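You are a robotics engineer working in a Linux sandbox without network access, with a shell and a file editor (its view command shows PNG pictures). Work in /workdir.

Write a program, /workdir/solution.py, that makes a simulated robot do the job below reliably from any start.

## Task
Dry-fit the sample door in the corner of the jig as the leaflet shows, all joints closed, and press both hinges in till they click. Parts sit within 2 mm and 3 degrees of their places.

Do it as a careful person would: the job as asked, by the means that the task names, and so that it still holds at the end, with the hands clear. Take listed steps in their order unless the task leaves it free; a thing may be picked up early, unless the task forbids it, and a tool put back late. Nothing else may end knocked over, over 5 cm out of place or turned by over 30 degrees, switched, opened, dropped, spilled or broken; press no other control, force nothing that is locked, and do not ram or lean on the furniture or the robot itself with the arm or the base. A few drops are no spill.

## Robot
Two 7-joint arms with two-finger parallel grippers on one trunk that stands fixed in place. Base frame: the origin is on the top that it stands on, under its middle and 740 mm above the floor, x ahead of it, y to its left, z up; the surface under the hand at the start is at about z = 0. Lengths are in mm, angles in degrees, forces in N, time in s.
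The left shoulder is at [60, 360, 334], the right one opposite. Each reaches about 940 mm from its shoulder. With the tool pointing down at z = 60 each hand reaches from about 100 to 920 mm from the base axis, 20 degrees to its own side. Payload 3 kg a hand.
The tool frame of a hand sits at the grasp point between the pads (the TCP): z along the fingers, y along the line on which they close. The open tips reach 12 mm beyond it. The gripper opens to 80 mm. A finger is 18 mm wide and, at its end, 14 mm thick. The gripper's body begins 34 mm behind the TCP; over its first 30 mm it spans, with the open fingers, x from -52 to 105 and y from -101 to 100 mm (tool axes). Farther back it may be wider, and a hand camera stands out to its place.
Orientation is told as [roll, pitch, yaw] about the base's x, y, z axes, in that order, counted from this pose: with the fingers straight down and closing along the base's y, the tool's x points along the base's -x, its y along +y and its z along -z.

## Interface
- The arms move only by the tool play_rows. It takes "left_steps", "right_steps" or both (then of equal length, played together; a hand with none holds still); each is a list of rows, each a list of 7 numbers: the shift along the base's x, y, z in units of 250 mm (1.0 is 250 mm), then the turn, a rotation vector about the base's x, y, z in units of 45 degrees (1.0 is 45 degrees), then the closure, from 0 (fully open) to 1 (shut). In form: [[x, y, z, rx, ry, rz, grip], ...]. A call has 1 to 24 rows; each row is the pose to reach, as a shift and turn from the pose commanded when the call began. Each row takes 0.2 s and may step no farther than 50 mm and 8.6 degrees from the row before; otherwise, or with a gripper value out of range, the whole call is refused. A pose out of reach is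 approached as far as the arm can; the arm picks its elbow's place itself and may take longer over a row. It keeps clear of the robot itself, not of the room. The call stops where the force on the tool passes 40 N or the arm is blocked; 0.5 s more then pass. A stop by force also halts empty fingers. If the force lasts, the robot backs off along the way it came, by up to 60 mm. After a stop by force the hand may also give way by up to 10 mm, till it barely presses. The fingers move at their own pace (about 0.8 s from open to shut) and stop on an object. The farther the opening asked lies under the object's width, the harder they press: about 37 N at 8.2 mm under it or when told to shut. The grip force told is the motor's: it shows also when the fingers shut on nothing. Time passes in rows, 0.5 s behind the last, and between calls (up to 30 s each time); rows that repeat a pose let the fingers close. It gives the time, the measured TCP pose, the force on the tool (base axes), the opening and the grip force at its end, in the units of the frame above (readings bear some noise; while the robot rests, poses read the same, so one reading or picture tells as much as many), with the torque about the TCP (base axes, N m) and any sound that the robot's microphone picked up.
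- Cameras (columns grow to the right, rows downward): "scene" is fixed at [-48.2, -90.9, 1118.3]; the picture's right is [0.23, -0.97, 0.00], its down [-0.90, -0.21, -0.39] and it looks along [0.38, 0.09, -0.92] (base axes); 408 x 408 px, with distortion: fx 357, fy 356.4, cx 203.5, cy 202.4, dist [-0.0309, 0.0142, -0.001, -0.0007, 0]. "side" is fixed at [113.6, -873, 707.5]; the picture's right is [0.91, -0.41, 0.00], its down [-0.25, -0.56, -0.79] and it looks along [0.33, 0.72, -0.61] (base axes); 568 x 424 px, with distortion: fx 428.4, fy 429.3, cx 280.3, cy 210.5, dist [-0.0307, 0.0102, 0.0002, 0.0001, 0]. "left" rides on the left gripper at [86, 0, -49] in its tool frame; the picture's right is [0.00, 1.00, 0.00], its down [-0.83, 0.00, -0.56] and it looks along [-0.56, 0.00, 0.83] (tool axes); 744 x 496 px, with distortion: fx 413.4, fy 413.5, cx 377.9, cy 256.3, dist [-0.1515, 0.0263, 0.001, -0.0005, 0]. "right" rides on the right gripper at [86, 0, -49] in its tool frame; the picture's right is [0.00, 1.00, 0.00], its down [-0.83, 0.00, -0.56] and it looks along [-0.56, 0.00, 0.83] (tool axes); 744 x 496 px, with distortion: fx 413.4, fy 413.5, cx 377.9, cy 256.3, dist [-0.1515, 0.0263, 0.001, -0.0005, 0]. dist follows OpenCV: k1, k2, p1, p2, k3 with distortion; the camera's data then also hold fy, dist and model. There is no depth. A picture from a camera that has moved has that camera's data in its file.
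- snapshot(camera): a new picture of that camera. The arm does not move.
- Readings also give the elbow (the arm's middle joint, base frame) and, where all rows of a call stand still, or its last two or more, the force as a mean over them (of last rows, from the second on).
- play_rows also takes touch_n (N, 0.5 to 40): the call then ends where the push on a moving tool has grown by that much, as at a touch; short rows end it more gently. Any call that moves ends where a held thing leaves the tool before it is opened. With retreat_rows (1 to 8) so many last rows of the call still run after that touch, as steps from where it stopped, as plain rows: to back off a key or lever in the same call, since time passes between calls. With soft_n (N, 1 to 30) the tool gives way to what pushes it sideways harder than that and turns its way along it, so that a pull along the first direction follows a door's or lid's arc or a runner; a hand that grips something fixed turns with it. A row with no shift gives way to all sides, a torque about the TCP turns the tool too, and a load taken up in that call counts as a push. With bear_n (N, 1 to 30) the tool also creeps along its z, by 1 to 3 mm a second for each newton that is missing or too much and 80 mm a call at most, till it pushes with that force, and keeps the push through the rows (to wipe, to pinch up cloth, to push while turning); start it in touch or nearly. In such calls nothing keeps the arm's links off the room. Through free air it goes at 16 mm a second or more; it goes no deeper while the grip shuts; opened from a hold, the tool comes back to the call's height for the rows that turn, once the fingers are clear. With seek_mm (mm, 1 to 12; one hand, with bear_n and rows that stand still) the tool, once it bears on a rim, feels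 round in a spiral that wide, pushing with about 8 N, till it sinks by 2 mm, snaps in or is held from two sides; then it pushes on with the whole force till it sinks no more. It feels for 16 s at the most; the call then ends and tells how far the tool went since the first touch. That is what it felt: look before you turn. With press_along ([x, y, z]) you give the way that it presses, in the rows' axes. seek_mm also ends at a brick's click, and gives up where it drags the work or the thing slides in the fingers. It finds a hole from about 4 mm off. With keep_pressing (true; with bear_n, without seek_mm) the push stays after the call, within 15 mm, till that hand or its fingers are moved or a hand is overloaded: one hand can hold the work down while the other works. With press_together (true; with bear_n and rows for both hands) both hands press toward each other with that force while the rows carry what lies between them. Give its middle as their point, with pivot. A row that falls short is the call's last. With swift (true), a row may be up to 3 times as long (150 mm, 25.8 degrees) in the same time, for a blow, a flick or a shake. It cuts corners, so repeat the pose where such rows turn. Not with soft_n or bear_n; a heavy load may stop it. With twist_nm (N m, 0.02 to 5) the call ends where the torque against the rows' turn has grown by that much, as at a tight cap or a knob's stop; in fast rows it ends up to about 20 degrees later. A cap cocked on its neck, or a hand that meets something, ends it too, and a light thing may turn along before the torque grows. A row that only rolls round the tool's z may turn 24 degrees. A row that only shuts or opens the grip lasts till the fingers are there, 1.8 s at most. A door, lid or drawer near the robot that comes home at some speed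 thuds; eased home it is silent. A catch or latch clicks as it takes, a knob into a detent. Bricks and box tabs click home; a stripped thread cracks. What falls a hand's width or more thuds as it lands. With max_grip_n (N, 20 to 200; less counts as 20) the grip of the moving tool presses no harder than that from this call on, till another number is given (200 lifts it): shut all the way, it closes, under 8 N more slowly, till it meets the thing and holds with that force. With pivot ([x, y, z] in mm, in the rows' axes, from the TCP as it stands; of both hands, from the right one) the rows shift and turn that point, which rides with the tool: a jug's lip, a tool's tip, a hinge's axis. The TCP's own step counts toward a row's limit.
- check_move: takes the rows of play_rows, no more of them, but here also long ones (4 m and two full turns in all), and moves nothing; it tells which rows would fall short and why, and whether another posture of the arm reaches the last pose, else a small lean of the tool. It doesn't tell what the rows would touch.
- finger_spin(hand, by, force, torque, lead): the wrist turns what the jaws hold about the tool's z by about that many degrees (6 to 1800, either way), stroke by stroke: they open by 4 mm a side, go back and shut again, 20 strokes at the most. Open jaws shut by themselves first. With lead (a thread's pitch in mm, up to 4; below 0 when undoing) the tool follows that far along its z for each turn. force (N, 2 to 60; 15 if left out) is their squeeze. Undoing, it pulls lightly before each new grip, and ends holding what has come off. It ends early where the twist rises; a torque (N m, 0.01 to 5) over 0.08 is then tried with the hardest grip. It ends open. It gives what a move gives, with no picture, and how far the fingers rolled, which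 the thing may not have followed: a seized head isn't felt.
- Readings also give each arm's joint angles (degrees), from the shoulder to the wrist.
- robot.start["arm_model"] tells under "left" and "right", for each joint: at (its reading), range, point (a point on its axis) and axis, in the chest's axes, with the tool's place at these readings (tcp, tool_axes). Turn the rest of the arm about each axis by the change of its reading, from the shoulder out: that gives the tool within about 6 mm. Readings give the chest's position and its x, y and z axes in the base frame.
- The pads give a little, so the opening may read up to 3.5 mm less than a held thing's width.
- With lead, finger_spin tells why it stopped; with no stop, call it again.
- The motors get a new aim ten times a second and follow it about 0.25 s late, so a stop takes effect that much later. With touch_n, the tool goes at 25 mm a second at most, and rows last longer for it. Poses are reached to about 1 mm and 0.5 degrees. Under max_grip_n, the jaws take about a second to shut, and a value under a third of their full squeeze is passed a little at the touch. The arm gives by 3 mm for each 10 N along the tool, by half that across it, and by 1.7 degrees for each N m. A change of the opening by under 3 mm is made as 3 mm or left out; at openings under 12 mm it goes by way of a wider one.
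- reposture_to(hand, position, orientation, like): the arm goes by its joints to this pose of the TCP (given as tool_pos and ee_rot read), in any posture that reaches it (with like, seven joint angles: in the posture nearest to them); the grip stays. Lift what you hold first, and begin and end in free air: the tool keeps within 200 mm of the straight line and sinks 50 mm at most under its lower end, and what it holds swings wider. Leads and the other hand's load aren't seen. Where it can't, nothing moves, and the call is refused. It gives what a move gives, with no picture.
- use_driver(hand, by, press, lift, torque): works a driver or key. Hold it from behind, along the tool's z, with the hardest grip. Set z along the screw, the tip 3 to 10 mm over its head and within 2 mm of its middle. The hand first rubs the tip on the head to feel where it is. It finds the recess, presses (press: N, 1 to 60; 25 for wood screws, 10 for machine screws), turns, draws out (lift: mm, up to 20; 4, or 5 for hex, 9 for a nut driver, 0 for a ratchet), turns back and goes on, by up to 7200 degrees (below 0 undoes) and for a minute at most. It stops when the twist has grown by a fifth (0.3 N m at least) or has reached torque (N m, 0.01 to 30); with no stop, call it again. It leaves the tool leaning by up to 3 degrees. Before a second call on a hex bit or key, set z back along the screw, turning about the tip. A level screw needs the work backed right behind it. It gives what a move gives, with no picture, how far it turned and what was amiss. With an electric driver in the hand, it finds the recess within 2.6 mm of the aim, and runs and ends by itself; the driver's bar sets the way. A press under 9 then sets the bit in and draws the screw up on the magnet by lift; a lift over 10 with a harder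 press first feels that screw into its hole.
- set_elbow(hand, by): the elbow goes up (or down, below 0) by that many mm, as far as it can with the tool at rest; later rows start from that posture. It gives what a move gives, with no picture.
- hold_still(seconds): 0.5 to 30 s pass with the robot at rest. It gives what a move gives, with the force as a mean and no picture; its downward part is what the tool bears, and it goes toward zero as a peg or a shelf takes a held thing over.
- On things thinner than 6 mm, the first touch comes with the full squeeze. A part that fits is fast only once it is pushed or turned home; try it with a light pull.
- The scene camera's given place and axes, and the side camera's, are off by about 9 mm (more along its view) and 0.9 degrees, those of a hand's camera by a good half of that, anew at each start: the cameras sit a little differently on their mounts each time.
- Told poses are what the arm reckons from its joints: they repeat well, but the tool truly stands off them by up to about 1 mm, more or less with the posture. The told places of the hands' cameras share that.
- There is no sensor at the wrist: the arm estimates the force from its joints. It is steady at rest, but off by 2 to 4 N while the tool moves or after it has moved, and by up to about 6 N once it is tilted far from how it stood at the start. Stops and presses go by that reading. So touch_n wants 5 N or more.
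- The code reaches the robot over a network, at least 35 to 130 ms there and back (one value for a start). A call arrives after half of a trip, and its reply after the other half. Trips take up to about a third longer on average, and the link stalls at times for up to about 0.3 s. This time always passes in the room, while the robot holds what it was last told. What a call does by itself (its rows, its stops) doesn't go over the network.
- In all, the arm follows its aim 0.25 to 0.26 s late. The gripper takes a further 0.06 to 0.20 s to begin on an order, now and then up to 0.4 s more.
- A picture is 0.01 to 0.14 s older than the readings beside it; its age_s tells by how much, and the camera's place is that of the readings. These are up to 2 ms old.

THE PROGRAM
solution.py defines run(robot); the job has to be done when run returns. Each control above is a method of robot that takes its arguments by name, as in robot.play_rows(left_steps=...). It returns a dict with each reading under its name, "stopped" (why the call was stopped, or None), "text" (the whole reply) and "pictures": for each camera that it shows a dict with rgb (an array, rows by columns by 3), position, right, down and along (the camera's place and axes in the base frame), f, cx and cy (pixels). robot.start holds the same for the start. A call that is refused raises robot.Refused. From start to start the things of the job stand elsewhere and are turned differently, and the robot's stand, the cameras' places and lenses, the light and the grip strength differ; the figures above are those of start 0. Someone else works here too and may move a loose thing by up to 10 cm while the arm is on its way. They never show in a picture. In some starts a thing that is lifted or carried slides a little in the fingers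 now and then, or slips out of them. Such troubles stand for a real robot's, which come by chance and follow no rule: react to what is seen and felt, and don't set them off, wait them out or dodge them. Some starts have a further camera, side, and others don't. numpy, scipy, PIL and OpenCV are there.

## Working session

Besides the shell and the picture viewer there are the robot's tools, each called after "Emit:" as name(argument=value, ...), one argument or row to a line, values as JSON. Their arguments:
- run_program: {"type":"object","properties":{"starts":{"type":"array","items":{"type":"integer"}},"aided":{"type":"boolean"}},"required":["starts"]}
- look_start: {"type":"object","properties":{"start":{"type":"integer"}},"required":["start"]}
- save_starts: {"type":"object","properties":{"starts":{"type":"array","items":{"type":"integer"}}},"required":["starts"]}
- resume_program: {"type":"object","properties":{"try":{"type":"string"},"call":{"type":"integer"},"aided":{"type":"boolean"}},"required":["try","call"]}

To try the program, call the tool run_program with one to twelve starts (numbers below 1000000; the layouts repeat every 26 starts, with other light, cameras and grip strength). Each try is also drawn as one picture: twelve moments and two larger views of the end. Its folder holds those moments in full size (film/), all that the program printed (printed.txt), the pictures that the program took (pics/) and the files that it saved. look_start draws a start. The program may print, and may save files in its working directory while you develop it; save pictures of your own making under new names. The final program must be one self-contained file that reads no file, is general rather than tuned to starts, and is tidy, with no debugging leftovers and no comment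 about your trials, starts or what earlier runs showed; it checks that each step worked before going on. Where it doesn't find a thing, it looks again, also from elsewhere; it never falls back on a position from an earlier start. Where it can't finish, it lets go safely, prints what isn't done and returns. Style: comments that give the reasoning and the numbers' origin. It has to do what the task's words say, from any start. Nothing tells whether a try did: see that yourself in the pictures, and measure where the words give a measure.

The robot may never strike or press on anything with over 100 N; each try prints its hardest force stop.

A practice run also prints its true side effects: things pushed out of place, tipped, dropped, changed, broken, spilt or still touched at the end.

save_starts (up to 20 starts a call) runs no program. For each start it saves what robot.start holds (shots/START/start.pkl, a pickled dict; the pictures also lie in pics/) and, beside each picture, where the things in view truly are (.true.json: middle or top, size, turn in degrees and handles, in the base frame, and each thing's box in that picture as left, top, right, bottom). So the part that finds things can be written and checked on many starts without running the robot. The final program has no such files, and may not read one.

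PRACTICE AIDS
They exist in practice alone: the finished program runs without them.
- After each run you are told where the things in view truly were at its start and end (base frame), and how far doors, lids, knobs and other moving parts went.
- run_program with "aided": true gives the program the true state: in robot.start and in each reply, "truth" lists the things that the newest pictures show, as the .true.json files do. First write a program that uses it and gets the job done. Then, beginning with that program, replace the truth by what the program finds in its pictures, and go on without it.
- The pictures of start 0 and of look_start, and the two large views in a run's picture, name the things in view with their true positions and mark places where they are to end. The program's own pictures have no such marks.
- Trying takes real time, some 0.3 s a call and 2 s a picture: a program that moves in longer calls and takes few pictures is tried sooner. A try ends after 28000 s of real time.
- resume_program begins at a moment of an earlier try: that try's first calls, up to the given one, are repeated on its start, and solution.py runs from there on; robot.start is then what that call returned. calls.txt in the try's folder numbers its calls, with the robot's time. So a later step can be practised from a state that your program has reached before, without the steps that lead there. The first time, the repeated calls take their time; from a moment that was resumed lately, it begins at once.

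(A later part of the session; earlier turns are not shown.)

```bash
cd /workdir; ls; ls dev; cat dev/p0_head.py dev/p1_motion.py
```

```text
dev
pics
runs
shots
solution.py
start0
calib0.py
dbg.py
explib.py
he0_left.npy
he0_right.npy
kin0.py
kin1.py
mont.py
mz.py
off.py
p0_head.py
p1_motion.py
p2_vision.py
import itertools
import math

import cv2
import numpy as np
from scipy.ndimage import map_coordinates
from scipy.optimize import least_squares
from scipy.spatial.transform import Rotation


class Trouble(Exception):
    """A step did not go as planned; whoever catches it looks again or gives up."""


# ---------------------------------------------------------------------------------------------
# Rotations
# ---------------------------------------------------------------------------------------------

def turn(axis, degrees):
    """Rotation matrix (or a stack of them) about x, y or z (0, 1, 2)."""
    cos, sin = np.cos(np.radians(degrees)), np.sin(np.radians(degrees))
    i, j = (axis + 1) % 3, (axis + 2) % 3
    out = np.zeros(np.shape(degrees) + (3, 3))
    out[..., axis, axis] = 1
    out[..., i, i] = out[..., j, j] = cos
    out[..., j, i], out[..., i, j] = sin, -sin
    return out


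def apply(rot, vec):
    return np.einsum("...ij,...j->...i", rot, vec)


def vec(*values):
    return np.array(values, float)


def wrap(degrees, period=360.0):
    return (degrees + period / 2) % period - period / 2


UP = vec(0, 0, 1)
TOOL_DOWN = np.diag([-1.0, 1.0, -1.0])      # the tool's axes at roll = pitch = yaw = 0


def tool_axes(yaw, pitch=0.0, roll=0.0):
    """The fingers close across the heading `yaw` and the camera looks along it. A positive
    pitch leans the wrist forward along the heading."""
    return turn(2, yaw) @ turn(1, pitch) @ turn(0, roll) @ TOOL_DOWN


class Pose:
    """A rigid placement: origin `p` and axes `R` (columns) in a parent frame."""

    def __init__(self, p, R):
        self.p, self.R = np.array(p, float), np.array(R, float)

    @staticmethod
    def flat(x, y, z, yaw):
        return Pose((x, y, z), turn(2, yaw))

    def __call__(self, points):
        return np.asarray(points, float) @ self.R.T + self.p

    def __mul__(self, other):
        return Pose(self(other.p), self.R @ other.R)

    def inverse(self):
        return Pose(-self.R.T @ self.p, self.R.T)

    def shifted(self, by):
        return Pose(self.p + by, self.R)

    @property
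    def yaw(self):
        return math.degrees(math.atan2(self.R[1, 0], self.R[0, 0]))


# ---------------------------------------------------------------------------------------------
# Arms
# ---------------------------------------------------------------------------------------------

# Link vectors with all joints at zero (arm straight up), worked out from robot.start["arm_model"]:
# shoulder to elbow, elbow to wrist, wrist to TCP. The joints turn about z, y, z, y, z, y, z.
UPPER_ARM, FOREARM, HAND = vec(82.5, 0, 316), vec(-82.5, 0, 384), vec(-88, 0, 207)
TIP = 12.0                                  # the finger tips lie this far beyond the TCP
FINGER_WIDTH, FINGER_THICK = 18.0, 14.0
FULL_GAP = 80.0

# Balls that cover an arm: (link, x, y, z, radius). Links 0 to 3 count from the shoulder, 4 from
# the elbow, 5 from the wrist, 7 from the TCP. The hand's come from the robot's description.
BALLS = np.array([
    (0, 0, 0, -270, 80), (0, -70, 0, -270, 80), (0, 0, 0, -180, 60), (0, 0, 0, -110, 60),
    (1, 0, 62, 0, 62), (1, 0, -62, 0, 62), (1, 0, 0, 0, 60), (2, 0, 0, 90, 60),
    (2, 0, 0, 160, 58), (2, 0, 0, 230, 58), (3, 82, 55, 316, 58), (3, 82, -55, 316, 58),
    (4, -82, 0, 100, 58), (4, -82, 0, 170, 56), (5, 0, 70, -130, 35), (5, 0, -70, -130, 35),
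    (5, 0, 70, -70, 40), (5, 0, -70, -70, 40), (5, 0, 60, 0, 52), (5, 0, -60, 0, 52),
    (7, 0, 0, -235, 48), (7, 0, 0, -185, 48), (7, 0, 0, -130, 50), (7, 0, 70, -66, 33),
    (7, 0, -70, -66, 33), (7, 0, 25, -66, 33), (7, 0, -25, -66, 33), (7, 86, 0, -52, 24),
    (7, 55, 0, -85, 18), (7, 0, 46, -14, 12), (7, 0, -46, -14, 12)], float)
BALL_LINK, BALL_AT, BALL_RADIUS = BALLS[:, 0].astype(int), BALLS[:, 1:4], BALLS[:, 4]
FINGER_BALLS = 2                            # the last two: they are meant to come near things
# The camera post stands on the base's origin, with a thicker foot.
POST = np.array([(10, 0, 60, 75)] + [(0, 0, z, 40) for z in range(150, 900, 60)], float)


class Room:
    """What the arms have to keep off. The robot avoids only itself."""

    def __init__(self):
        self.solids = {}                    # name: convex body as (outward normals, offsets)

    def set_box(self, name, pose, low, high, cuts=()):
        """A box in the frame `pose`, less the half spaces `cuts` (normal, point on the plane)."""
        faces = [(-axis, low) for axis in np.eye(3)] + [(axis, high) for axis in np.eye(3)]
        faces += list(cuts)
        normals = np.array([pose.R @ n / np.linalg.norm(n) for n, _ in faces])
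        self.solids[name] = normals, (normals * pose([at for _, at in faces])).sum(1)

    def distance(self, points):
        out = np.full(points.shape[:-1], 500.0)
        for normals, offsets in self.solids.values():
            out = np.minimum(out, (points @ normals.T - offsets).max(-1))
        return out


class Arm:
    """One arm. Long moves go through planned joint postures, since many parts lie so near a
    shoulder that only a folded wrist reaches them; short ones are straight rows."""

    def __init__(self, robot, name, room):
        self.robot, self.name, self.room = robot, name, room
        self.side = 1 if name == "left" else -1
        self.shoulder = vec(60, 360 * self.side, 334)
        self.signs = vec(-self.side, 1, -self.side, 1, -self.side, 1, -self.side)
        self.low, self.high = np.array(robot.start["arm_model"][name]["range"], float).T
        self.other = None
        self.load = np.zeros((0, 3))        # outline points of what is held, in tool axes
        self.read(robot.start)
        self.aim = self.pose
        self.closure = float(np.clip(1 - self.gap / FULL_GAP, 0, 1))

    def read(self, reply):
        roll, pitch, yaw = reply[self.name + "_ee_rot"]
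        self.pose = Pose(reply[self.name + "_tool_pos"], tool_axes(yaw, pitch, roll))
        self.joints = np.array(reply[self.name + "_joint angles"], float)
        self.force = np.array(reply[self.name + "_ft_force"], float)
        self.gap = reply[self.name + "_finger_gap"]
        self.reply = reply

    # -- kinematics ---------------------------------------------------------------------------

    def frames(self, joints):
        """Axes and origins of the links 0 to 7 for a stack of postures."""
        angles = joints * self.signs
        axes = [np.broadcast_to(np.eye(3), joints.shape[:-1] + (3, 3))]
        for j in range(7):
            axes.append(axes[-1] @ turn(1 if j % 2 else 2, angles[..., j]))
        shoulder = self.shoulder + 0 * joints[..., :3]
        elbow = shoulder + axes[3] @ UPPER_ARM
        wrist = elbow + axes[4] @ FOREARM
        origins = [shoulder] * 4 + [elbow, wrist, wrist, wrist + axes[6] @ HAND]
        return np.stack(axes, -3), np.stack(origins, -2)

    def tool_at(self, joints):
        axes, origins = self.frames(joints)
        return Pose(origins[7], axes[7])

    def balls(self, joints):
        axes, origins = self.frames(joints)
        return origins[..., BALL_LINK, :] + apply(axes[..., BALL_LINK, :, :], BALL_AT)

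    def postures(self, pose):
        """All postures that give a pose, NaN where there is none. The last joint is stepped
        through its range; it fixes the wrist point, and the rest follows in closed form, with
        two choices at the wrist and two at the shoulder. A row keeps its meaning between poses."""
        q7 = np.arange(self.low[6] + 4, self.high[6] - 3, 4.0) * self.signs[6]
        axes6 = pose.R @ turn(2, -q7)
        reach = pose.p - axes6 @ HAND - self.shoulder
        upper, fore = np.linalg.norm(UPPER_ARM), np.linalg.norm(FOREARM)
        kink = math.asin(UPPER_ARM[0] / upper) - math.asin(FOREARM[0] / fore)
        found = []
        with np.errstate(invalid="ignore", divide="ignore"):
            q4 = np.degrees(kink + np.arccos(((reach ** 2).sum(1) - upper ** 2 - fore ** 2)
                                             / (2 * upper * fore)))
            in4 = turn(1, -q4) @ UPPER_ARM + FOREARM
            in6 = apply(axes6.transpose(0, 2, 1), reach)
            spread = np.arccos(in4[:, 2] / np.hypot(in6[:, 0], in6[:, 2]))
            for wrist in (1, -1):
                q6 = wrap(np.degrees(np.arctan2(-in6[:, 0], in6[:, 2]) + wrist * spread) - 90) + 90
                in5 = apply(turn(1, q6), in6)
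                q5 = np.degrees(np.arctan2(-in5[:, 1] / in4[:, 0], in5[:, 0] / in4[:, 0]))
                m = axes6 @ turn(1, -q6) @ turn(2, -q5) @ turn(1, -q4)
                for s in (1, -1):
                    first = np.c_[np.arctan2(s * m[:, 1, 2], s * m[:, 0, 2]),
                                  s * np.arccos(m[:, 2, 2]),
                                  np.arctan2(s * m[:, 2, 1], -s * m[:, 2, 0])]
                    found.append(np.c_[np.degrees(first), q4, q5, q6, q7] * self.signs)
        return np.vstack(found)

    def clearances(self, joints):
        """Free distance to the robot's own parts, and to the table and the room's solids."""
        balls = self.balls(joints)
        near, far, moving = BALL_LINK <= 2, BALL_LINK >= 5, BALL_LINK >= 2
        own = np.linalg.norm(balls[:, near, None] - balls[:, None, far], axis=-1)
        own = (own - BALL_RADIUS[near, None] - BALL_RADIUS[far]).min((1, 2))
        fixed = np.vstack([POST, np.c_[self.other.balls(self.other.joints), BALL_RADIUS]])
        rest = np.linalg.norm(balls[:, moving, None] - fixed[:, :3], axis=-1)
        rest = (rest - BALL_RADIUS[moving, None] - fixed[:, 3]).min((1, 2))
        room = self.room.distance(balls[:, moving]) - BALL_RADIUS[moving]
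        table = (balls[:, moving, 2] - BALL_RADIUS[moving])[:, :-FINGER_BALLS]
        return np.minimum(own, rest), np.minimum(room.min(1), table.min(1))

    def strain(self, joints):
        """How awkward postures are: near a joint's end or near a collision; inf if impossible."""
        margin = np.minimum(joints - self.low, self.high - joints).min(1)
        out = np.full(len(joints), np.inf)
        ok = margin > 2
        if ok.any():
            own, room = self.clearances(joints[ok])
            cost = (np.maximum(0, 1 - margin[ok] / 16) ** 2 * 12
                    + np.maximum(0, 1 - own / 55) ** 2 * 16
                    + np.maximum(0, 1 - room / 25) ** 2 * 10)
            out[ok] = np.where((own > 5) & (room > 3), cost, np.inf)
        return out

    def choices(self, poses):
        """Postures for the first of some nearby poses from which rows reach the others too,
        as (costs, postures), best first."""
        stack = np.stack([self.postures(pose) for pose in poses])
        swing = np.abs(stack - stack[0]).max((0, 2))
        inside = ((stack > self.low + 2) & (stack < self.high - 2)).all((0, 2)) & (swing < 70)
        stack, swing = stack[:, inside], swing[inside]
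        first = stack[0]
        cost = np.max([self.strain(joints) for joints in stack], 0)
        # An upright elbow and an unfolded wrist leave rows the most freedom.
        cost += (first[:, 2] / 70) ** 2 + (first[:, 4] / 110) ** 2 + (swing / 50) ** 2
        cost += np.abs(first - self.joints).max(1) / 200
        order = np.argsort(cost)[:np.isfinite(cost).sum()]
        return cost[order], first[order]

    def cost(self, poses):
        costs, _ = self.choices(poses)
        return costs[0] if len(costs) else np.inf

    # -- long moves ---------------------------------------------------------------------------

    def leg_costs(self, starts, ends, floor, steps=14):
        """Costs of straight joint moves. Finger tips and load stay above `floor`; with a load
        a low way is the better one, so that a slip is a short fall."""
        share = np.linspace(0, 1, steps)[None, :, None]
        joints = (starts[:, None] * (1 - share) + ends[:, None] * share).reshape(-1, 7)
        own, room = self.clearances(joints)
        axes, origins = self.frames(joints)
        outline = np.vstack([self.load, [(0, 50, TIP), (0, -50, TIP)]])
        points = origins[:, 7, None] + outline @ axes[:, 7].transpose(0, 2, 1)
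        height = points[..., 2].min(1)
        room = np.minimum(room, self.room.distance(points).min(1))
        if len(self.load):
            fixed = np.vstack([POST] + [np.c_[arm.balls(arm.joints), BALL_RADIUS][part]
                                        for arm, part in ((self, BALL_LINK == 0),
                                                          (self.other, slice(None)))])
            apart = np.linalg.norm(points[:, :, None] - fixed[:, :3], axis=-1) - fixed[:, 3]
            room = np.minimum(room, apart.min((1, 2)))
        own, room, height = (v.reshape(len(starts), steps) for v in (own, room, height))
        tight = np.maximum(0, 1 - own / 40) ** 2 * 8 + np.maximum(0, 1 - room / 30) ** 2 * 12
        cost = np.abs(ends - starts).max(1) / 100 + tight.mean(1)
        if len(self.load):
            lean = np.degrees(np.arccos(np.clip(axes[:, 7, 2] @ self.pose.R[2], -1, 1)))
            cost += height.mean(1) / 60 + lean.reshape(-1, steps).mean(1) / 30
        free = (own.min(1) > 3) & (room.min(1) > 2) & (height.min(1) >= floor)
        return np.where(free, cost, np.inf)

    def route(self, goal, floor, tries):
        """Postures to pass on the way to `goal`: none, or up to two drawn at random."""
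        start = self.joints
        direct = self.leg_costs(start[None], goal[None], floor, 40)[0]
        rng = np.random.default_rng(tries)
        if tries == 0 and np.isfinite(direct) and (direct < 2.5 or not len(self.load)):
            return [goal]
        best, way = (direct if tries == 0 else np.inf), [goal]
        for scatter in (8, 20, 40):
            share = rng.uniform(0, 1, (160, 1))
            vias = start + share * (goal - start) + rng.normal(0, scatter, (160, 7))
            vias = np.clip(vias, self.low + 5, self.high - 5)
            out = self.leg_costs(np.tile(start, (160, 1)), vias, floor)
            back = self.leg_costs(vias, np.tile(goal, (160, 1)), floor)
            options = [((out[i] + back[i]) * 0.7, [vias[i]]) for i in range(160)]
            if not np.isfinite(out + back).any():
                pairs = list(itertools.product(np.argsort(out)[:12], np.argsort(back)[:12]))
                middle = self.leg_costs(*(vias[list(k)] for k in zip(*pairs)), floor)
                options = [(out[i] + m + back[j], [vias[i], vias[j]])
                           for (i, j), m in zip(pairs, middle)]
            for cost, stops in sorted(options, key=lambda option: option[0])[:5]:
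                chain = np.array([start, *stops, goal])
                if cost < best and np.isfinite(self.leg_costs(chain[:-1], chain[1:], floor, 40)).all():
                    best, way = cost, stops + [goal]
            if np.isfinite(best):
                return way
        return None

    def travel(self, poses, floor=45.0):
        """Go to the first of `poses`, in a posture that suits the others too. The joint path is
        sent in short pieces, so that the robot has no room to choose a way of its own."""
        outline = np.vstack([self.load, [(0, 50, TIP), (0, -50, TIP)]])
        shunned = []
        for tries in range(6):
            _, goals = self.choices(poses)
            goals = [g for g in goals if all(np.abs(g - bad).max() > 20 for bad in shunned)]
            if not goals:
                break
            lowest = min(floor, self.pose(outline)[:, 2].min() - 3, poses[0](outline)[:, 2].min() - 3)
            way = self.route(goals[0], lowest, tries)
            try:
                for stop in way or ():
                    start = self.joints
                    pieces = max(1, math.ceil(np.abs(stop - start).max() / 45))
                    for k in range(1, pieces + 1):
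                        self.reposture(start + (stop - start) * k / pieces)
                if way:
                    return
            except self.robot.Refused:
                if tries % 2 == 0:
                    continue
            shunned.append(goals[0])
        raise Trouble(f"the {self.name} arm finds no way to {poses[0].p.round()}")

    def reposture(self, joints):
        pose = self.tool_at(joints)
        angles = Rotation.from_matrix(pose.R @ TOOL_DOWN).as_euler("xyz", degrees=True)
        reply = self.robot.reposture_to(hand=self.name, position=pose.p.tolist(),
                                        orientation=angles.tolist(), like=joints.tolist())
        self.read(reply)
        self.aim = self.pose if reply["stopped"] else pose
        if reply["stopped"]:
            raise Trouble(f"the {self.name} arm was stopped: {reply['stopped']}")

    # -- short moves --------------------------------------------------------------------------

    def play(self, rows, **options):
        rows = [[float(v) for v in row] + [self.closure] for row in rows]
        self.read(self.robot.play_rows(**{self.name + "_steps": rows}, **options))
        return self.reply["stopped"]

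    def move(self, goal, step=20.0, settle=0, **options):
        """A straight move, `step` mm a row, then `settle` rows at rest. Returns why it was
        stopped, or None."""
        while True:
            shift = goal.p - self.aim.p
            twist = Rotation.from_matrix(goal.R @ self.aim.R.T).as_rotvec(degrees=True)
            total = max(1, math.ceil(max(np.linalg.norm(shift) / step, np.linalg.norm(twist) / 6)))
            count = min(total, 24 - settle)
            rows = [np.r_[shift / 250, twist / 45] * k / total for k in range(1, count + 1)]
            stopped = self.play(rows + [rows[-1]] * (settle if count == total else 0), **options)
            part = Rotation.from_rotvec(twist * count / total, degrees=True).as_matrix()
            self.aim = Pose(self.aim.p + shift * count / total, part @ self.aim.R)
            if not stopped and "short" in self.reply["text"]:
                stopped = "out of reach"
            if stopped:
                self.aim = self.pose
            if stopped or count == total:
                return stopped

    def go(self, goal, step=20.0, **options):
        """A straight move through what should be free air."""
        stopped = self.move(goal, step, **options)
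        if stopped:
            raise Trouble(f"the {self.name} hand was stopped near {self.pose.p.round()}: {stopped}")

    def set_gap(self, gap, **options):
        self.closure = float(np.clip(1 - gap / FULL_GAP, 0, 1))
        if self.play([np.zeros(6)] * 2, **options):
            self.aim = self.pose
```

```bash
cd /workdir; cat dev/p2_vision.py; echo ------; cat dev/dbg.py; echo -----; cat dev/off.py; echo -----; cat /tmp/a.py; echo ----; cat dev/mont.py
```

```text
# ---------------------------------------------------------------------------------------------
# Seeing: known shapes are matched to the edges in the pictures
# ---------------------------------------------------------------------------------------------

CAMERA_AT = vec(86, 0, -49)                 # the hand camera's nominal place in tool axes
CAMERA_ALONG = vec(-0.562, 0, 0.827)        # and its line of sight, 34 degrees off the fingers
BLUE, RED, ANY = 0, 1, 2                    # what an edge shows in: paint, bare wood, metal


def corners(low, high):
    return np.array(list(itertools.product(*zip(low, high))), float)


class View:
    """One picture. `mount` is the camera's true seat relative to its told one (mm, degrees, in
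    camera axes); all pictures of a camera share that array, so calibrating corrects them all."""

    def __init__(self, picture, mount, arm=None):
        u, _, vt = np.linalg.svd(np.c_[picture["right"], picture["down"], picture["along"]])
        self.told, self.mount = Pose(picture["position"], u @ vt), mount
        self.focal = vec(picture["f"], picture.get("fy", picture["f"]))
        self.centre = vec(picture["cx"], picture["cy"])
        self.dist = np.array(picture.get("dist", np.zeros(5)), float)
        self.rgb = cv2.GaussianBlur(np.asarray(picture["rgb"], np.float32), (0, 0), 0.7)
        self.clear = np.zeros(self.rgb.shape[:2], np.uint8)
        self.clear[6:-6, 6:-6] = 1
        for side in (-1, 1) if arm else ():
            # The fingers stand in a hand camera's picture; they flare out towards their roots.
            inner = arm.gap / 2 - 3
            box = np.vstack([corners((-12, inner, -8), (12, inner + 21, TIP + 3)),
                             corners((-12, inner, -28), (12, inner + 31, -20))]) * (1, side, 1)
            hull = cv2.convexHull(self.project(arm.pose(box)).round().astype(np.int32))
            cv2.fillConvexPoly(self.clear, hull, 0)

    @property
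    def camera(self):
        seat = Rotation.from_rotvec(self.mount[3:], degrees=True).as_matrix()
        return self.told * Pose(self.mount[:3], seat)

    def project(self, points):
        camera = self.camera
        local = (points - camera.p) @ camera.R
        x, y = np.moveaxis(local[..., :2] / np.maximum(local[..., 2:], 1), -1, 0)
        r2 = np.minimum(x * x + y * y, 3.0)  # the lens model holds only inside the picture
        k1, k2, p1, p2, k3 = self.dist
        gain = 1 + r2 * (k1 + r2 * (k2 + r2 * k3))
        return np.stack([x * gain + 2 * p1 * x * y + p2 * (r2 + 2 * x * x),
                         y * gain + 2 * p2 * x * y + p1 * (r2 + 2 * y * y)], -1) * self.focal + self.centre

    def sees(self, pixels):
        col = np.clip(pixels[..., 0], 0, self.clear.shape[1] - 1).astype(int)
        row = np.clip(pixels[..., 1], 0, self.clear.shape[0] - 1).astype(int)
        return self.clear[row, col] > 0

    def colours(self, pixels):
        flat = pixels.reshape(-1, 2)[:, ::-1].T
        values = [map_coordinates(self.rgb[..., c], flat, order=1, mode="nearest") for c in range(3)]
        return np.stack(values, -1).reshape(pixels.shape[:-1] + (3,))

    def find_edges(self, points, along, outward, kind, reach):
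        """For model points, the nearest marked edge within `reach` pixels across the model's own.
        Paint and wood must be brighter inside; bare metal mirrors anything, so any step counts.
        Returns the edges' pixels, their normals and whether one was found."""
        pixels = self.project(points)
        tangent = self.project(points + along * 0.5) - pixels
        tangent /= np.linalg.norm(tangent, axis=1, keepdims=True) + 1e-9
        normal = tangent[:, ::-1] * (1, -1)
        normal *= np.sign(((self.project(points + outward * 0.5) - pixels) * normal).sum(1) + 1e-9)[:, None]
        offsets = np.arange(-reach - 1.5, reach + 1.51, 0.5)
        line = pixels[:, None] + normal[:, None] * offsets[:, None]
        profile = sum(self.colours(line + tangent[:, None] * s) for s in (-1.5, 0, 1.5)) / 3
        step = profile[:, :-4] - profile[:, 4:]
        step = np.linalg.norm(step, axis=-1) / 1.7 if kind == ANY else step[..., 2 if kind == BLUE else 0]
        offsets = offsets[2:-2]
        peak = (step[:, 1:-1] >= step[:, :-2]) & (step[:, 1:-1] >= step[:, 2:])
        # On metal the nearest fair step is the likeliest; on paint the top face's is the strongest.
        worth = np.maximum(step[:, 1:-1], 0) ** (0.5 if kind == ANY else 1)
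        worth = worth * peak * np.exp(-0.5 * (offsets[1:-1] / reach) ** 2)
        row, best = np.arange(len(points)), worth.argmax(1) + 1
        before, at, after = step[row, best - 1], step[row, best], step[row, best + 1]
        fine = np.clip(0.5 * (before - after) / (before - 2 * at + after - 1e-6), -1, 1)
        found = (worth.max(1) > 0) & (at > 3 + 0.035 * profile[row, best + 2].mean(-1))
        return pixels + normal * (offsets[best] + 0.5 * fine)[:, None], normal, found


class Prism:
    """A convex outline (anticlockwise in x, y) drawn from one height to another."""

    def __init__(self, outline, bottom, top):
        self.outline, self.bottom, self.top = np.array(outline, float), bottom, top
        run = np.roll(self.outline, -1, 0) - self.outline
        self.sides = np.c_[run[:, 1], -run[:, 0], 0 * run[:, 0]] / np.linalg.norm(run, axis=1)[:, None]
        self.normals = np.vstack([self.sides, UP, -UP])
        self.offsets = np.r_[(self.sides[:, :2] * self.outline).sum(1), top, -bottom]

    @staticmethod
    def box(x0, x1, y0, y1, bottom, top):
        return Prism([(x0, y0), (x1, y0), (x1, y1), (x0, y1)], bottom, top)

    @staticmethod
    def round(x, y, radius, bottom, top, sides=24):
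        angle = np.arange(sides) * 2 * math.pi / sides
        return Prism(np.c_[x + radius * np.cos(angle), y + radius * np.sin(angle)], bottom, top)

    def hides(self, points, eye, grow):
        """Whether the lines from `points` to `eye` pass through this body, grown by `grow`."""
        start = points @ self.normals.T - self.offsets - grow
        slope = (eye - points) @ self.normals.T
        cross = -start / np.where(np.abs(slope) < 1e-9, 1e-9, slope)
        enter = np.where(slope < 0, cross, 0).max(1)
        return np.maximum(enter, 0) < np.minimum(np.where(slope >= 0, cross, 1).min(1), 1)

    def edges(self, spacing, rims="tb", uprights=False, sides=None, inward=False):
        """Sample rows: point, direction, the two faces' normals, number of the side."""
        rows = []
        for i in range(len(self.outline)) if sides is None else sides:
            a, b = self.outline[i], self.outline[(i + 1) % len(self.outline)]
            side = -self.sides[i] if inward else self.sides[i]
            lines = [(np.r_[a, z], np.r_[b, z], face) for rim, z, face in
                     (("t", self.top, UP), ("b", self.bottom, -UP)) if rim in rims]
            if uprights:
                lines.append((np.r_[a, self.bottom], np.r_[a, self.top], self.sides[i - 1]))
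            for start, end, face in lines:
                length = np.linalg.norm(end - start)
                count = max(1, round(length / spacing), 4 if length > 14 else 0)
                for share in (np.arange(count) + 1) / (count + 1):
                    rows.append(np.r_[start + share * (end - start), (end - start) / length, side, face, i])
        return np.array(rows)


class Shape:
    """A thing's bodies and the edges by which it is recognised."""

    def __init__(self, kind, bodies, edges, outline_only=False):
        self.kind, self.bodies, self.outline_only = kind, bodies, outline_only
        table = np.vstack(edges)
        self.points, self.along, self.face, self.other_face = (table[:, i:i + 3] for i in (0, 3, 6, 9))
        self.side = table[:, 12].astype(int)
        self.group = np.concatenate([np.full(len(e), i) for i, e in enumerate(edges)])

    def shown(self, eye):
        """Which samples can be seen from `eye` (in the thing's own frame)."""
        sight = eye - self.points
        first, second = (sight * self.face).sum(1) > 0, (sight * self.other_face).sum(1) > 0
        shown = first != second if self.outline_only else first | second
        for body in self.bodies:
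            shown[shown] = ~body.hides(self.points[shown], eye, -0.15)
        return shown

    def samples(self, pose, view, covers=()):
        """Numbers of the samples that a view shows; `covers` are (pose, body) of things in the way.
        An edge that touches one of them counts as hidden too, as a closed joint shows no step."""
        eye = view.camera.p
        shown = self.shown(pose.inverse()(eye)) & view.sees(view.project(pose(self.points)))
        for place, body in covers:
            back = place.inverse()
            shown[shown] = ~body.hides(back(pose(self.points[shown])), back(eye), 1.5)
        return np.flatnonzero(shown)


ON_TABLE = (20, 20, 0, 0, 0, 10)            # how far a fit may shift (mm) and turn (degrees)
ANYHOW = (20, 20, 20, 10, 10, 10)


class Fit:
    """The pose at which a shape's edges best meet those in some views.

    `share` is the part of the shown edge samples that lie on an edge. `slack` is how many mm the
    thing could be off along its worst-seen direction for a pixel's error on every edge, so it is
    large if, say, neither end of a board was seen. With `mount`, the camera's seat is fitted too."""

    def __init__(self, shape, pose, views, free=ON_TABLE, covers=(), reaches=(9, 5, 3, 2, 2),
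                 axes=np.eye(3), mount=None):
        free = np.r_[free, (15, 15, 25, 2, 2, 2) if mount is not None else ()]
        loose = np.flatnonzero(free)

        def placed(values):
            change = np.zeros(len(free))
            change[loose] = values
            if mount is not None:
                mount[:] = change[6:]
            spin = Rotation.from_rotvec(axes @ change[3:6], degrees=True).as_matrix()
            return Pose(pose.p + axes @ change[:3], spin @ pose.R)

        def misses(values):
            at = placed(values)
            gaps = [((view.project(at(shape.points[k])) - pixels) * normal).sum(1)[found]
                    for view, k, pixels, normal, found in matches]
            return np.concatenate(gaps + [values / free[loose]])

        values = np.r_[np.zeros(6), mount if mount is not None else ()][loose]
        for reach in reaches:
            at, matches = placed(values), []
            for view in views:
                k = shape.samples(at, view, covers)
                if len(k):
                    matches.append((view, k, *view.find_edges(
                        at(shape.points[k]), shape.along[k] @ at.R.T, shape.face[k] @ at.R.T,
                        shape.kind, reach)))
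            result = least_squares(misses, values, loss="cauchy", f_scale=reach / 4, max_nfev=15)
            values = result.x
        self.pose = placed(values)
        good = np.abs(result.fun[:-len(loose)]) < 1.0
        self.shown, self.hits = np.zeros((2, len(shape.points)))
        for _, k, _, _, _ in matches:
            self.shown[k] += 1
        if matches:
            np.add.at(self.hits, np.concatenate([k[found] for _, k, _, _, found in matches]), good)
        self.share = self.hits.sum() / max(self.shown.sum(), 20)
        shifts = result.jac[:-len(loose)][good][:, loose < 3]
        self.slack = math.sqrt(4 / max(np.linalg.eigvalsh(shifts.T @ shifts)[0], 1e-3))


class Plan:
    """Edges seen from above: pictures are laid onto level planes and their gradients averaged, so
    that an edge adds up on the plane of its own height. Shapes are then slid over these planes."""

    def __init__(self, views, low, high, cell):
        self.views, self.cell = views, cell
        self.grid = np.stack(np.meshgrid(*(np.arange(a, b, cell) for a, b in zip(low, high)),
                                         indexing="ij"), -1)
        self.layers, self.channels = {}, {}

    def layer(self, kind, height):
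        if (kind, height) not in self.layers:
            points = np.dstack([self.grid, np.full(self.grid.shape[:2], height)])
            parts = []
            for view in self.views:
                pixels = view.project(points).astype(np.float32)
                sight = view.camera.p - points
                weight = view.sees(pixels) * (sight[..., 2] / (sight ** 2).sum(-1) * 400) ** 4
                logs = np.log(cv2.remap(view.rgb, pixels, None, cv2.INTER_LINEAR) + 12)
                # Grey paint stands out from wood by being bluer as well as brighter.
                level = logs @ np.float32([(-0.55, 0, 1), (0.6, 0, 0), (0.3, 0.3, 0.3)][kind])
                level = cv2.GaussianBlur(level, (0, 0), 0.9)
                slope = np.dstack(np.gradient(level))
                slope /= np.linalg.norm(slope, axis=-1, keepdims=True) + 0.025
                parts.append((slope, weight.astype(np.float32)))
            total = sum(weight for _, weight in parts) + 1e-3
            self.layers[kind, height] = [slope * (weight / total)[..., None] for slope, weight in parts]
        return self.layers[kind, height]

    def channel(self, kind, height, sector, pad):
        """How strongly there is an edge that faces one of 24 directions."""
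        key = kind, height, sector % (12 if kind == ANY else 24), pad
        if key not in self.channels:
            normal = np.float32([math.cos(sector * math.pi / 12), math.sin(sector * math.pi / 12)])
            slopes = self.layer(kind, height)
            if kind == ANY:
                across = np.float32([-normal[1], normal[0]])
                value = sum(np.abs(s @ normal) - 0.8 * np.abs(s @ across) for s in slopes)
            else:
                value = -sum(slopes) @ normal
            self.channels[key] = np.pad(value, pad)
        return self.channels[key]

    def search(self, shape, rest, yaws, count):
        """The `count` best places, as (score, pose), for a shape that lies as `rest` does. Every
        group of edges has to show: else a rail would match anywhere along a stile."""
        k = np.flatnonzero(shape.shown(rest.inverse()(vec(3, 2, 900))))
        k = k[np.abs(shape.along[k] @ rest.R[2]) < 0.8]
        points, normals = rest(shape.points[k]), shape.face[k] @ rest.R.T
        if shape.kind == ANY:
            normals = np.cross(shape.along[k] @ rest.R.T, UP)
        facing = np.degrees(np.arctan2(normals[:, 1], normals[:, 0]))
        heights = np.round(points[:, 2] / 6.2) * 6.2
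        pad = int(np.linalg.norm(points[:, :2], axis=1).max() / self.cell) + 2
        groups = [np.flatnonzero(shape.group[k] == g) for g in np.unique(shape.group[k])]
        groups = [members[::math.ceil(len(members) / 24)] for members in groups]
        rows, cols = self.grid.shape[:2]
        best, best_yaw = np.full((rows, cols), -1, np.float32), np.zeros((rows, cols))
        for yaw in yaws:
            steps = np.round((points @ turn(2, yaw).T)[:, :2] / self.cell).astype(int) + pad
            sums = np.zeros((len(groups), rows, cols), np.float32)
            for total, members in zip(sums, groups):
                for i in members:
                    channel = self.channel(shape.kind, heights[i], round((facing[i] + yaw) / 15), pad)
                    total += channel[steps[i, 0]:steps[i, 0] + rows, steps[i, 1]:steps[i, 1] + cols]
                total /= len(members)
            score = 0.65 * sums.mean(0) + 0.35 * sums.min(0)
            better = score > best
            best[better], best_yaw[better] = score[better], yaw
        found = []
        for _ in range(count):
            at = np.unravel_index(best.argmax(), best.shape)
            found.append((float(best[at]), Pose.flat(*self.grid[at], 0, best_yaw[at]) * rest))
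            best[np.linalg.norm(self.grid - self.grid[at], axis=-1) < 14] = -1
        return found

------

import pickle, time
def show(a,tag=''):
    o=a.reply;n=a.name
    print(tag,'t%.0f'%o['time'],'aim',a.aim.p.round(1),'d',(a.pose.p-a.aim.p).round(1),'rot',o[n+'_ee_rot'],'F',o[n+'_ft_force'],'gap',o[n+'_finger_gap'],'J',a.joints.round().astype(int).tolist(),o['stopped'] or '',o.get('sound',''))
def dsnap(a,name):
    o=a.robot.snapshot(camera=a.name);pic=o['pictures'][a.name]
    pickle.dump((pic,{k:v for k,v in o.items() if k!='pictures'}),open(name+'.pkl','wb'));cv2.imwrite(name+'.png',pic['rgb'][...,::-1]);return o
def lookpose(t,d,tilt,yaw):
    R=tool_axes(yaw,34-tilt);return Pose(vec(*t)-R@vec(-.562,0,.827)*d-R@vec(86,0,-49),R)
-----
import sys,pickle,glob,json
exec(''.join(open(f'/workdir/dev/{n}.py').read() for n in ('p0_head','p1_motion','p2_vision')+(('p3_things',) if glob.glob('/workdir/dev/p3_things.py') else ())))
class FakeArm:
    def __init__(s,o,n):
        r,p,y=o[n+'_ee_rot'];s.pose=Pose(o[n+'_tool_pos'],tool_axes(y,p,r));s.gap=o[n+'_finger_gap']
def load(f,mounts,n=None):
    pic,o=pickle.load(open(f,'rb'))
    n=n or min(('left','right'),key=lambda n:np.linalg.norm(np.array(o[n+'_tool_pos'])-pic['position']))
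    return View(pic,mounts[n],FakeArm(o,n))
def draw(v,items,f=2,crop=None):
    im=cv2.resize(np.clip(255*(v.rgb/255)**.8,0,255).astype(np.uint8),None,fx=f,fy=f,interpolation=cv2.INTER_CUBIC);allp=[]
    for shape,pose in items:
        k=shape.samples(pose,v);px=v.project(pose(shape.points[k]));allp+=list(px)
        for x,y in px: cv2.circle(im,(int((x+.5)*f),int((y+.5)*f)),1,(0,255,0),-1)
    if crop:
        c=(np.mean(allp,0)*f).astype(int) if allp else (0,0);im=np.pad(im,((crop,crop),(crop,crop),(0,0)))[c[1]:c[1]+2*crop,c[0]:c[0]+2*crop]
    return np.ascontiguousarray(im[::-1,::-1,::-1])
def tile(ims,cols,out='/tmp/l.png'):
    ims=list(ims)+[ims[0]*0]*(-len(ims)%cols);cv2.imwrite(out,np.vstack([np.hstack(ims[i:i+cols]) for i in range(0,len(ims),cols)]))
-----
exec(open('dev/off.py').read())
np.set_printoptions(suppress=True,precision=2,linewidth=150)
M={n:np.load(f'dev/he0_{n}.npy') for n in('left','right')}
vs=[load(f'runs/007_start0/r{i}.pkl',M) for i in range(16,24)]
names='aw ay0 ay1 az0 az1 cr cd fx fy0 fy1 ft fxt fys dr dl lw ly0 ly1'.split()
d0=np.array([8.5,1,16,13.5,71.5,17.2,11.5,32,-13,19,1.5,15,3,3.9,11,7,-1,11.])
def hinge(d):
    aw,ay0,ay1,az0,az1,cr,cd,fx,fy0,fy1,ft,fxt,fys,dr,dl,lw,ly0,ly1=d;c=.9
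    arm=Prism([(-aw+c,ay0),(aw-c,ay0),(aw,ay0+c),(aw,ay1-c),(aw-c,ay1),(-aw+c,ay1),(-aw,ay1-c),(-aw,ay0+c)],az0,az1)
    fl=Prism([(-fx,fy0),(fx,fy0),(fx,fys),(fxt,fy1),(-fxt,fy1),(-fx,fys)],0,ft)
    cup=Prism.round(0,0,cr,-cd,0);dw=[Prism.round(s*24,-6,dr,-dl,0,12) for s in(-1,1)];lk=Prism.box(-lw,lw,ly0,ly1,ft,az0)
    B=[arm,fl,cup,*dw,lk]
    return B
def shape(d,counts=None):
    B=hinge(d);B0=hinge(d0);E=[]
    for b,b0,(r,u) in zip(B,B0,[('tb',1),('tb',0),('b',1),('b',1),('b',1),('',1)]):
        e=b.edges(1e3,r,u) ;E.append(e)
    return Shape(ANY,B,E,True)
import builtins
def edges_fixed(self,spacing,rims='tb',uprights=False):
    rows=[]
    for i in range(len(self.outline)):
        a,b=self.outline[i],self.outline[(i+1)%len(self.outline)]
        lines=[(np.r_[a,z],np.r_[b,z],f,1 if len(self.outline)>10 else 5) for rim,z,f in(('t',self.top,UP),('b',self.bottom,-UP)) if rim in rims]
        if len(self.outline)==8 and i%2: lines=[]
        if uprights: lines.append((np.r_[a,self.bottom],np.r_[a,self.top],self.sides[i-1],12 if len(self.outline)==8 else 3))
        for s,e,f,n in lines:
            for t in (np.arange(n)+1)/(n+1): rows.append(np.r_[s+t*(e-s),(e-s)/np.linalg.norm(e-s),self.sides[i],f,i])
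    return np.array(rows)
old=Prism.edges;Prism.edges=edges_fixed
R=turn(2,142)@turn(0,107);O=vec(583.9,-467.8,26.5)+R@vec(1.5,-9,0)
P=Pose(O,R);f=Fit(shape(d0),P,vs,ANYHOW,reaches=(14,10,7,5,3));P=f.pose;print(f.share,P.p)
p=np.r_[np.zeros(6),d0]
pl=lambda p:Pose(P.p+p[:3],Rotation.from_rotvec(p[3:6],degrees=True).as_matrix()@P.R)
for reach in(7,6,5,4,3,2,2):
    S=shape(p[6:]);at=pl(p);ms=[]
    for v in vs:
        k=S.samples(at,v);ms.append((v,k,*v.find_edges(at(S.points[k]),S.along[k]@at.R.T,S.face[k]@at.R.T,ANY,reach)))
    def res(p):
        S=shape(p[6:]);at=pl(p);return np.concatenate([((v.project(at(S.points[k]))-px)*n).sum(1)[ok] for v,k,px,n,ok in ms]+[(p[6:]-d0)*.3])
    o=least_squares(res,p,loss='cauchy',f_scale=reach/4,max_nfev=8);p=o.x
print(np.median(abs(o.fun)),dict(zip(names,p[6:].round(1).tolist())),pl(p).p,Rotation.from_matrix(pl(p).R).as_euler('xyz',degrees=True))
tile([draw(v,[(shape(p[6:]),pl(p))],1.6,200) for v in vs],4)
Prism.edges=old
# boards: fit each side on its own
for nm,c,yaw,L,W,z,fs in [('slat',(405,-386),-92,209,40,18,['004_start0/slats']),('slat',(335,-385),-93,209,40,18,['004_start0/slats']),('rail',(460,382),0,143,57,19,['007_start0/l08','007_start0/l09','007_start0/l07','004_start0/parts']),('stile',(335,184),-1,305,57,19,['004_start0/parts','007_start0/l01','007_start0/l12'])]:
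    b=Prism.box(-L/2,L/2,-W/2,W/2,-6,0);S=Shape(BLUE,[b],[b.edges(8,'t',sides=[i]) for i in range(4)]);V=[load(f'runs/{f}.pkl',M) for f in fs]
    f=Fit(S,Pose.flat(*c,z,yaw),V);out=[]
    for i in range(4):
        g=Fit(Shape(BLUE,[b],[b.edges(2,'t',sides=[i])]),f.pose,V,(i%2*9,(1-i%2)*9,0,0,0,0),axes=f.pose.R,reaches=(2,2));out.append((f.pose.inverse()(g.pose.p))@b.sides[i])
    print(nm,f.pose.p,round(f.pose.yaw,2),round(f.share,2),round(f.slack,2),'L',round(L+out[1]+out[3],2),'W',round(W+out[0]+out[2],2))
----
import cv2,numpy as np,sys
def mont(ns,cols,crop=None,f=1,out='/tmp/l.png',gain=1):
    ims=[]
    for n in ns:
        im=cv2.imread(n if n.endswith('.png') else n+'.png')
        if im is None: continue
        if im.shape[1]==744: im=im[::-1,::-1]
        if crop: im=im[crop[0]:crop[1],crop[2]:crop[3]]
        im=cv2.resize(np.ascontiguousarray(im),None,fx=f,fy=f,interpolation=cv2.INTER_CUBIC if f>1 else cv2.INTER_AREA)
        if gain!=1: im=(255*(im/255.)**(1/gain)).astype(np.uint8)
        ims.append(cv2.putText(im,n[-16:],(5,20),0,.6,(0,255,0),2))
    ims+=[ims[0]*0]*(-len(ims)%cols)
    cv2.imwrite(out,np.vstack([np.hstack(ims[i:i+cols]) for i in range(0,len(ims),cols)]))
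```

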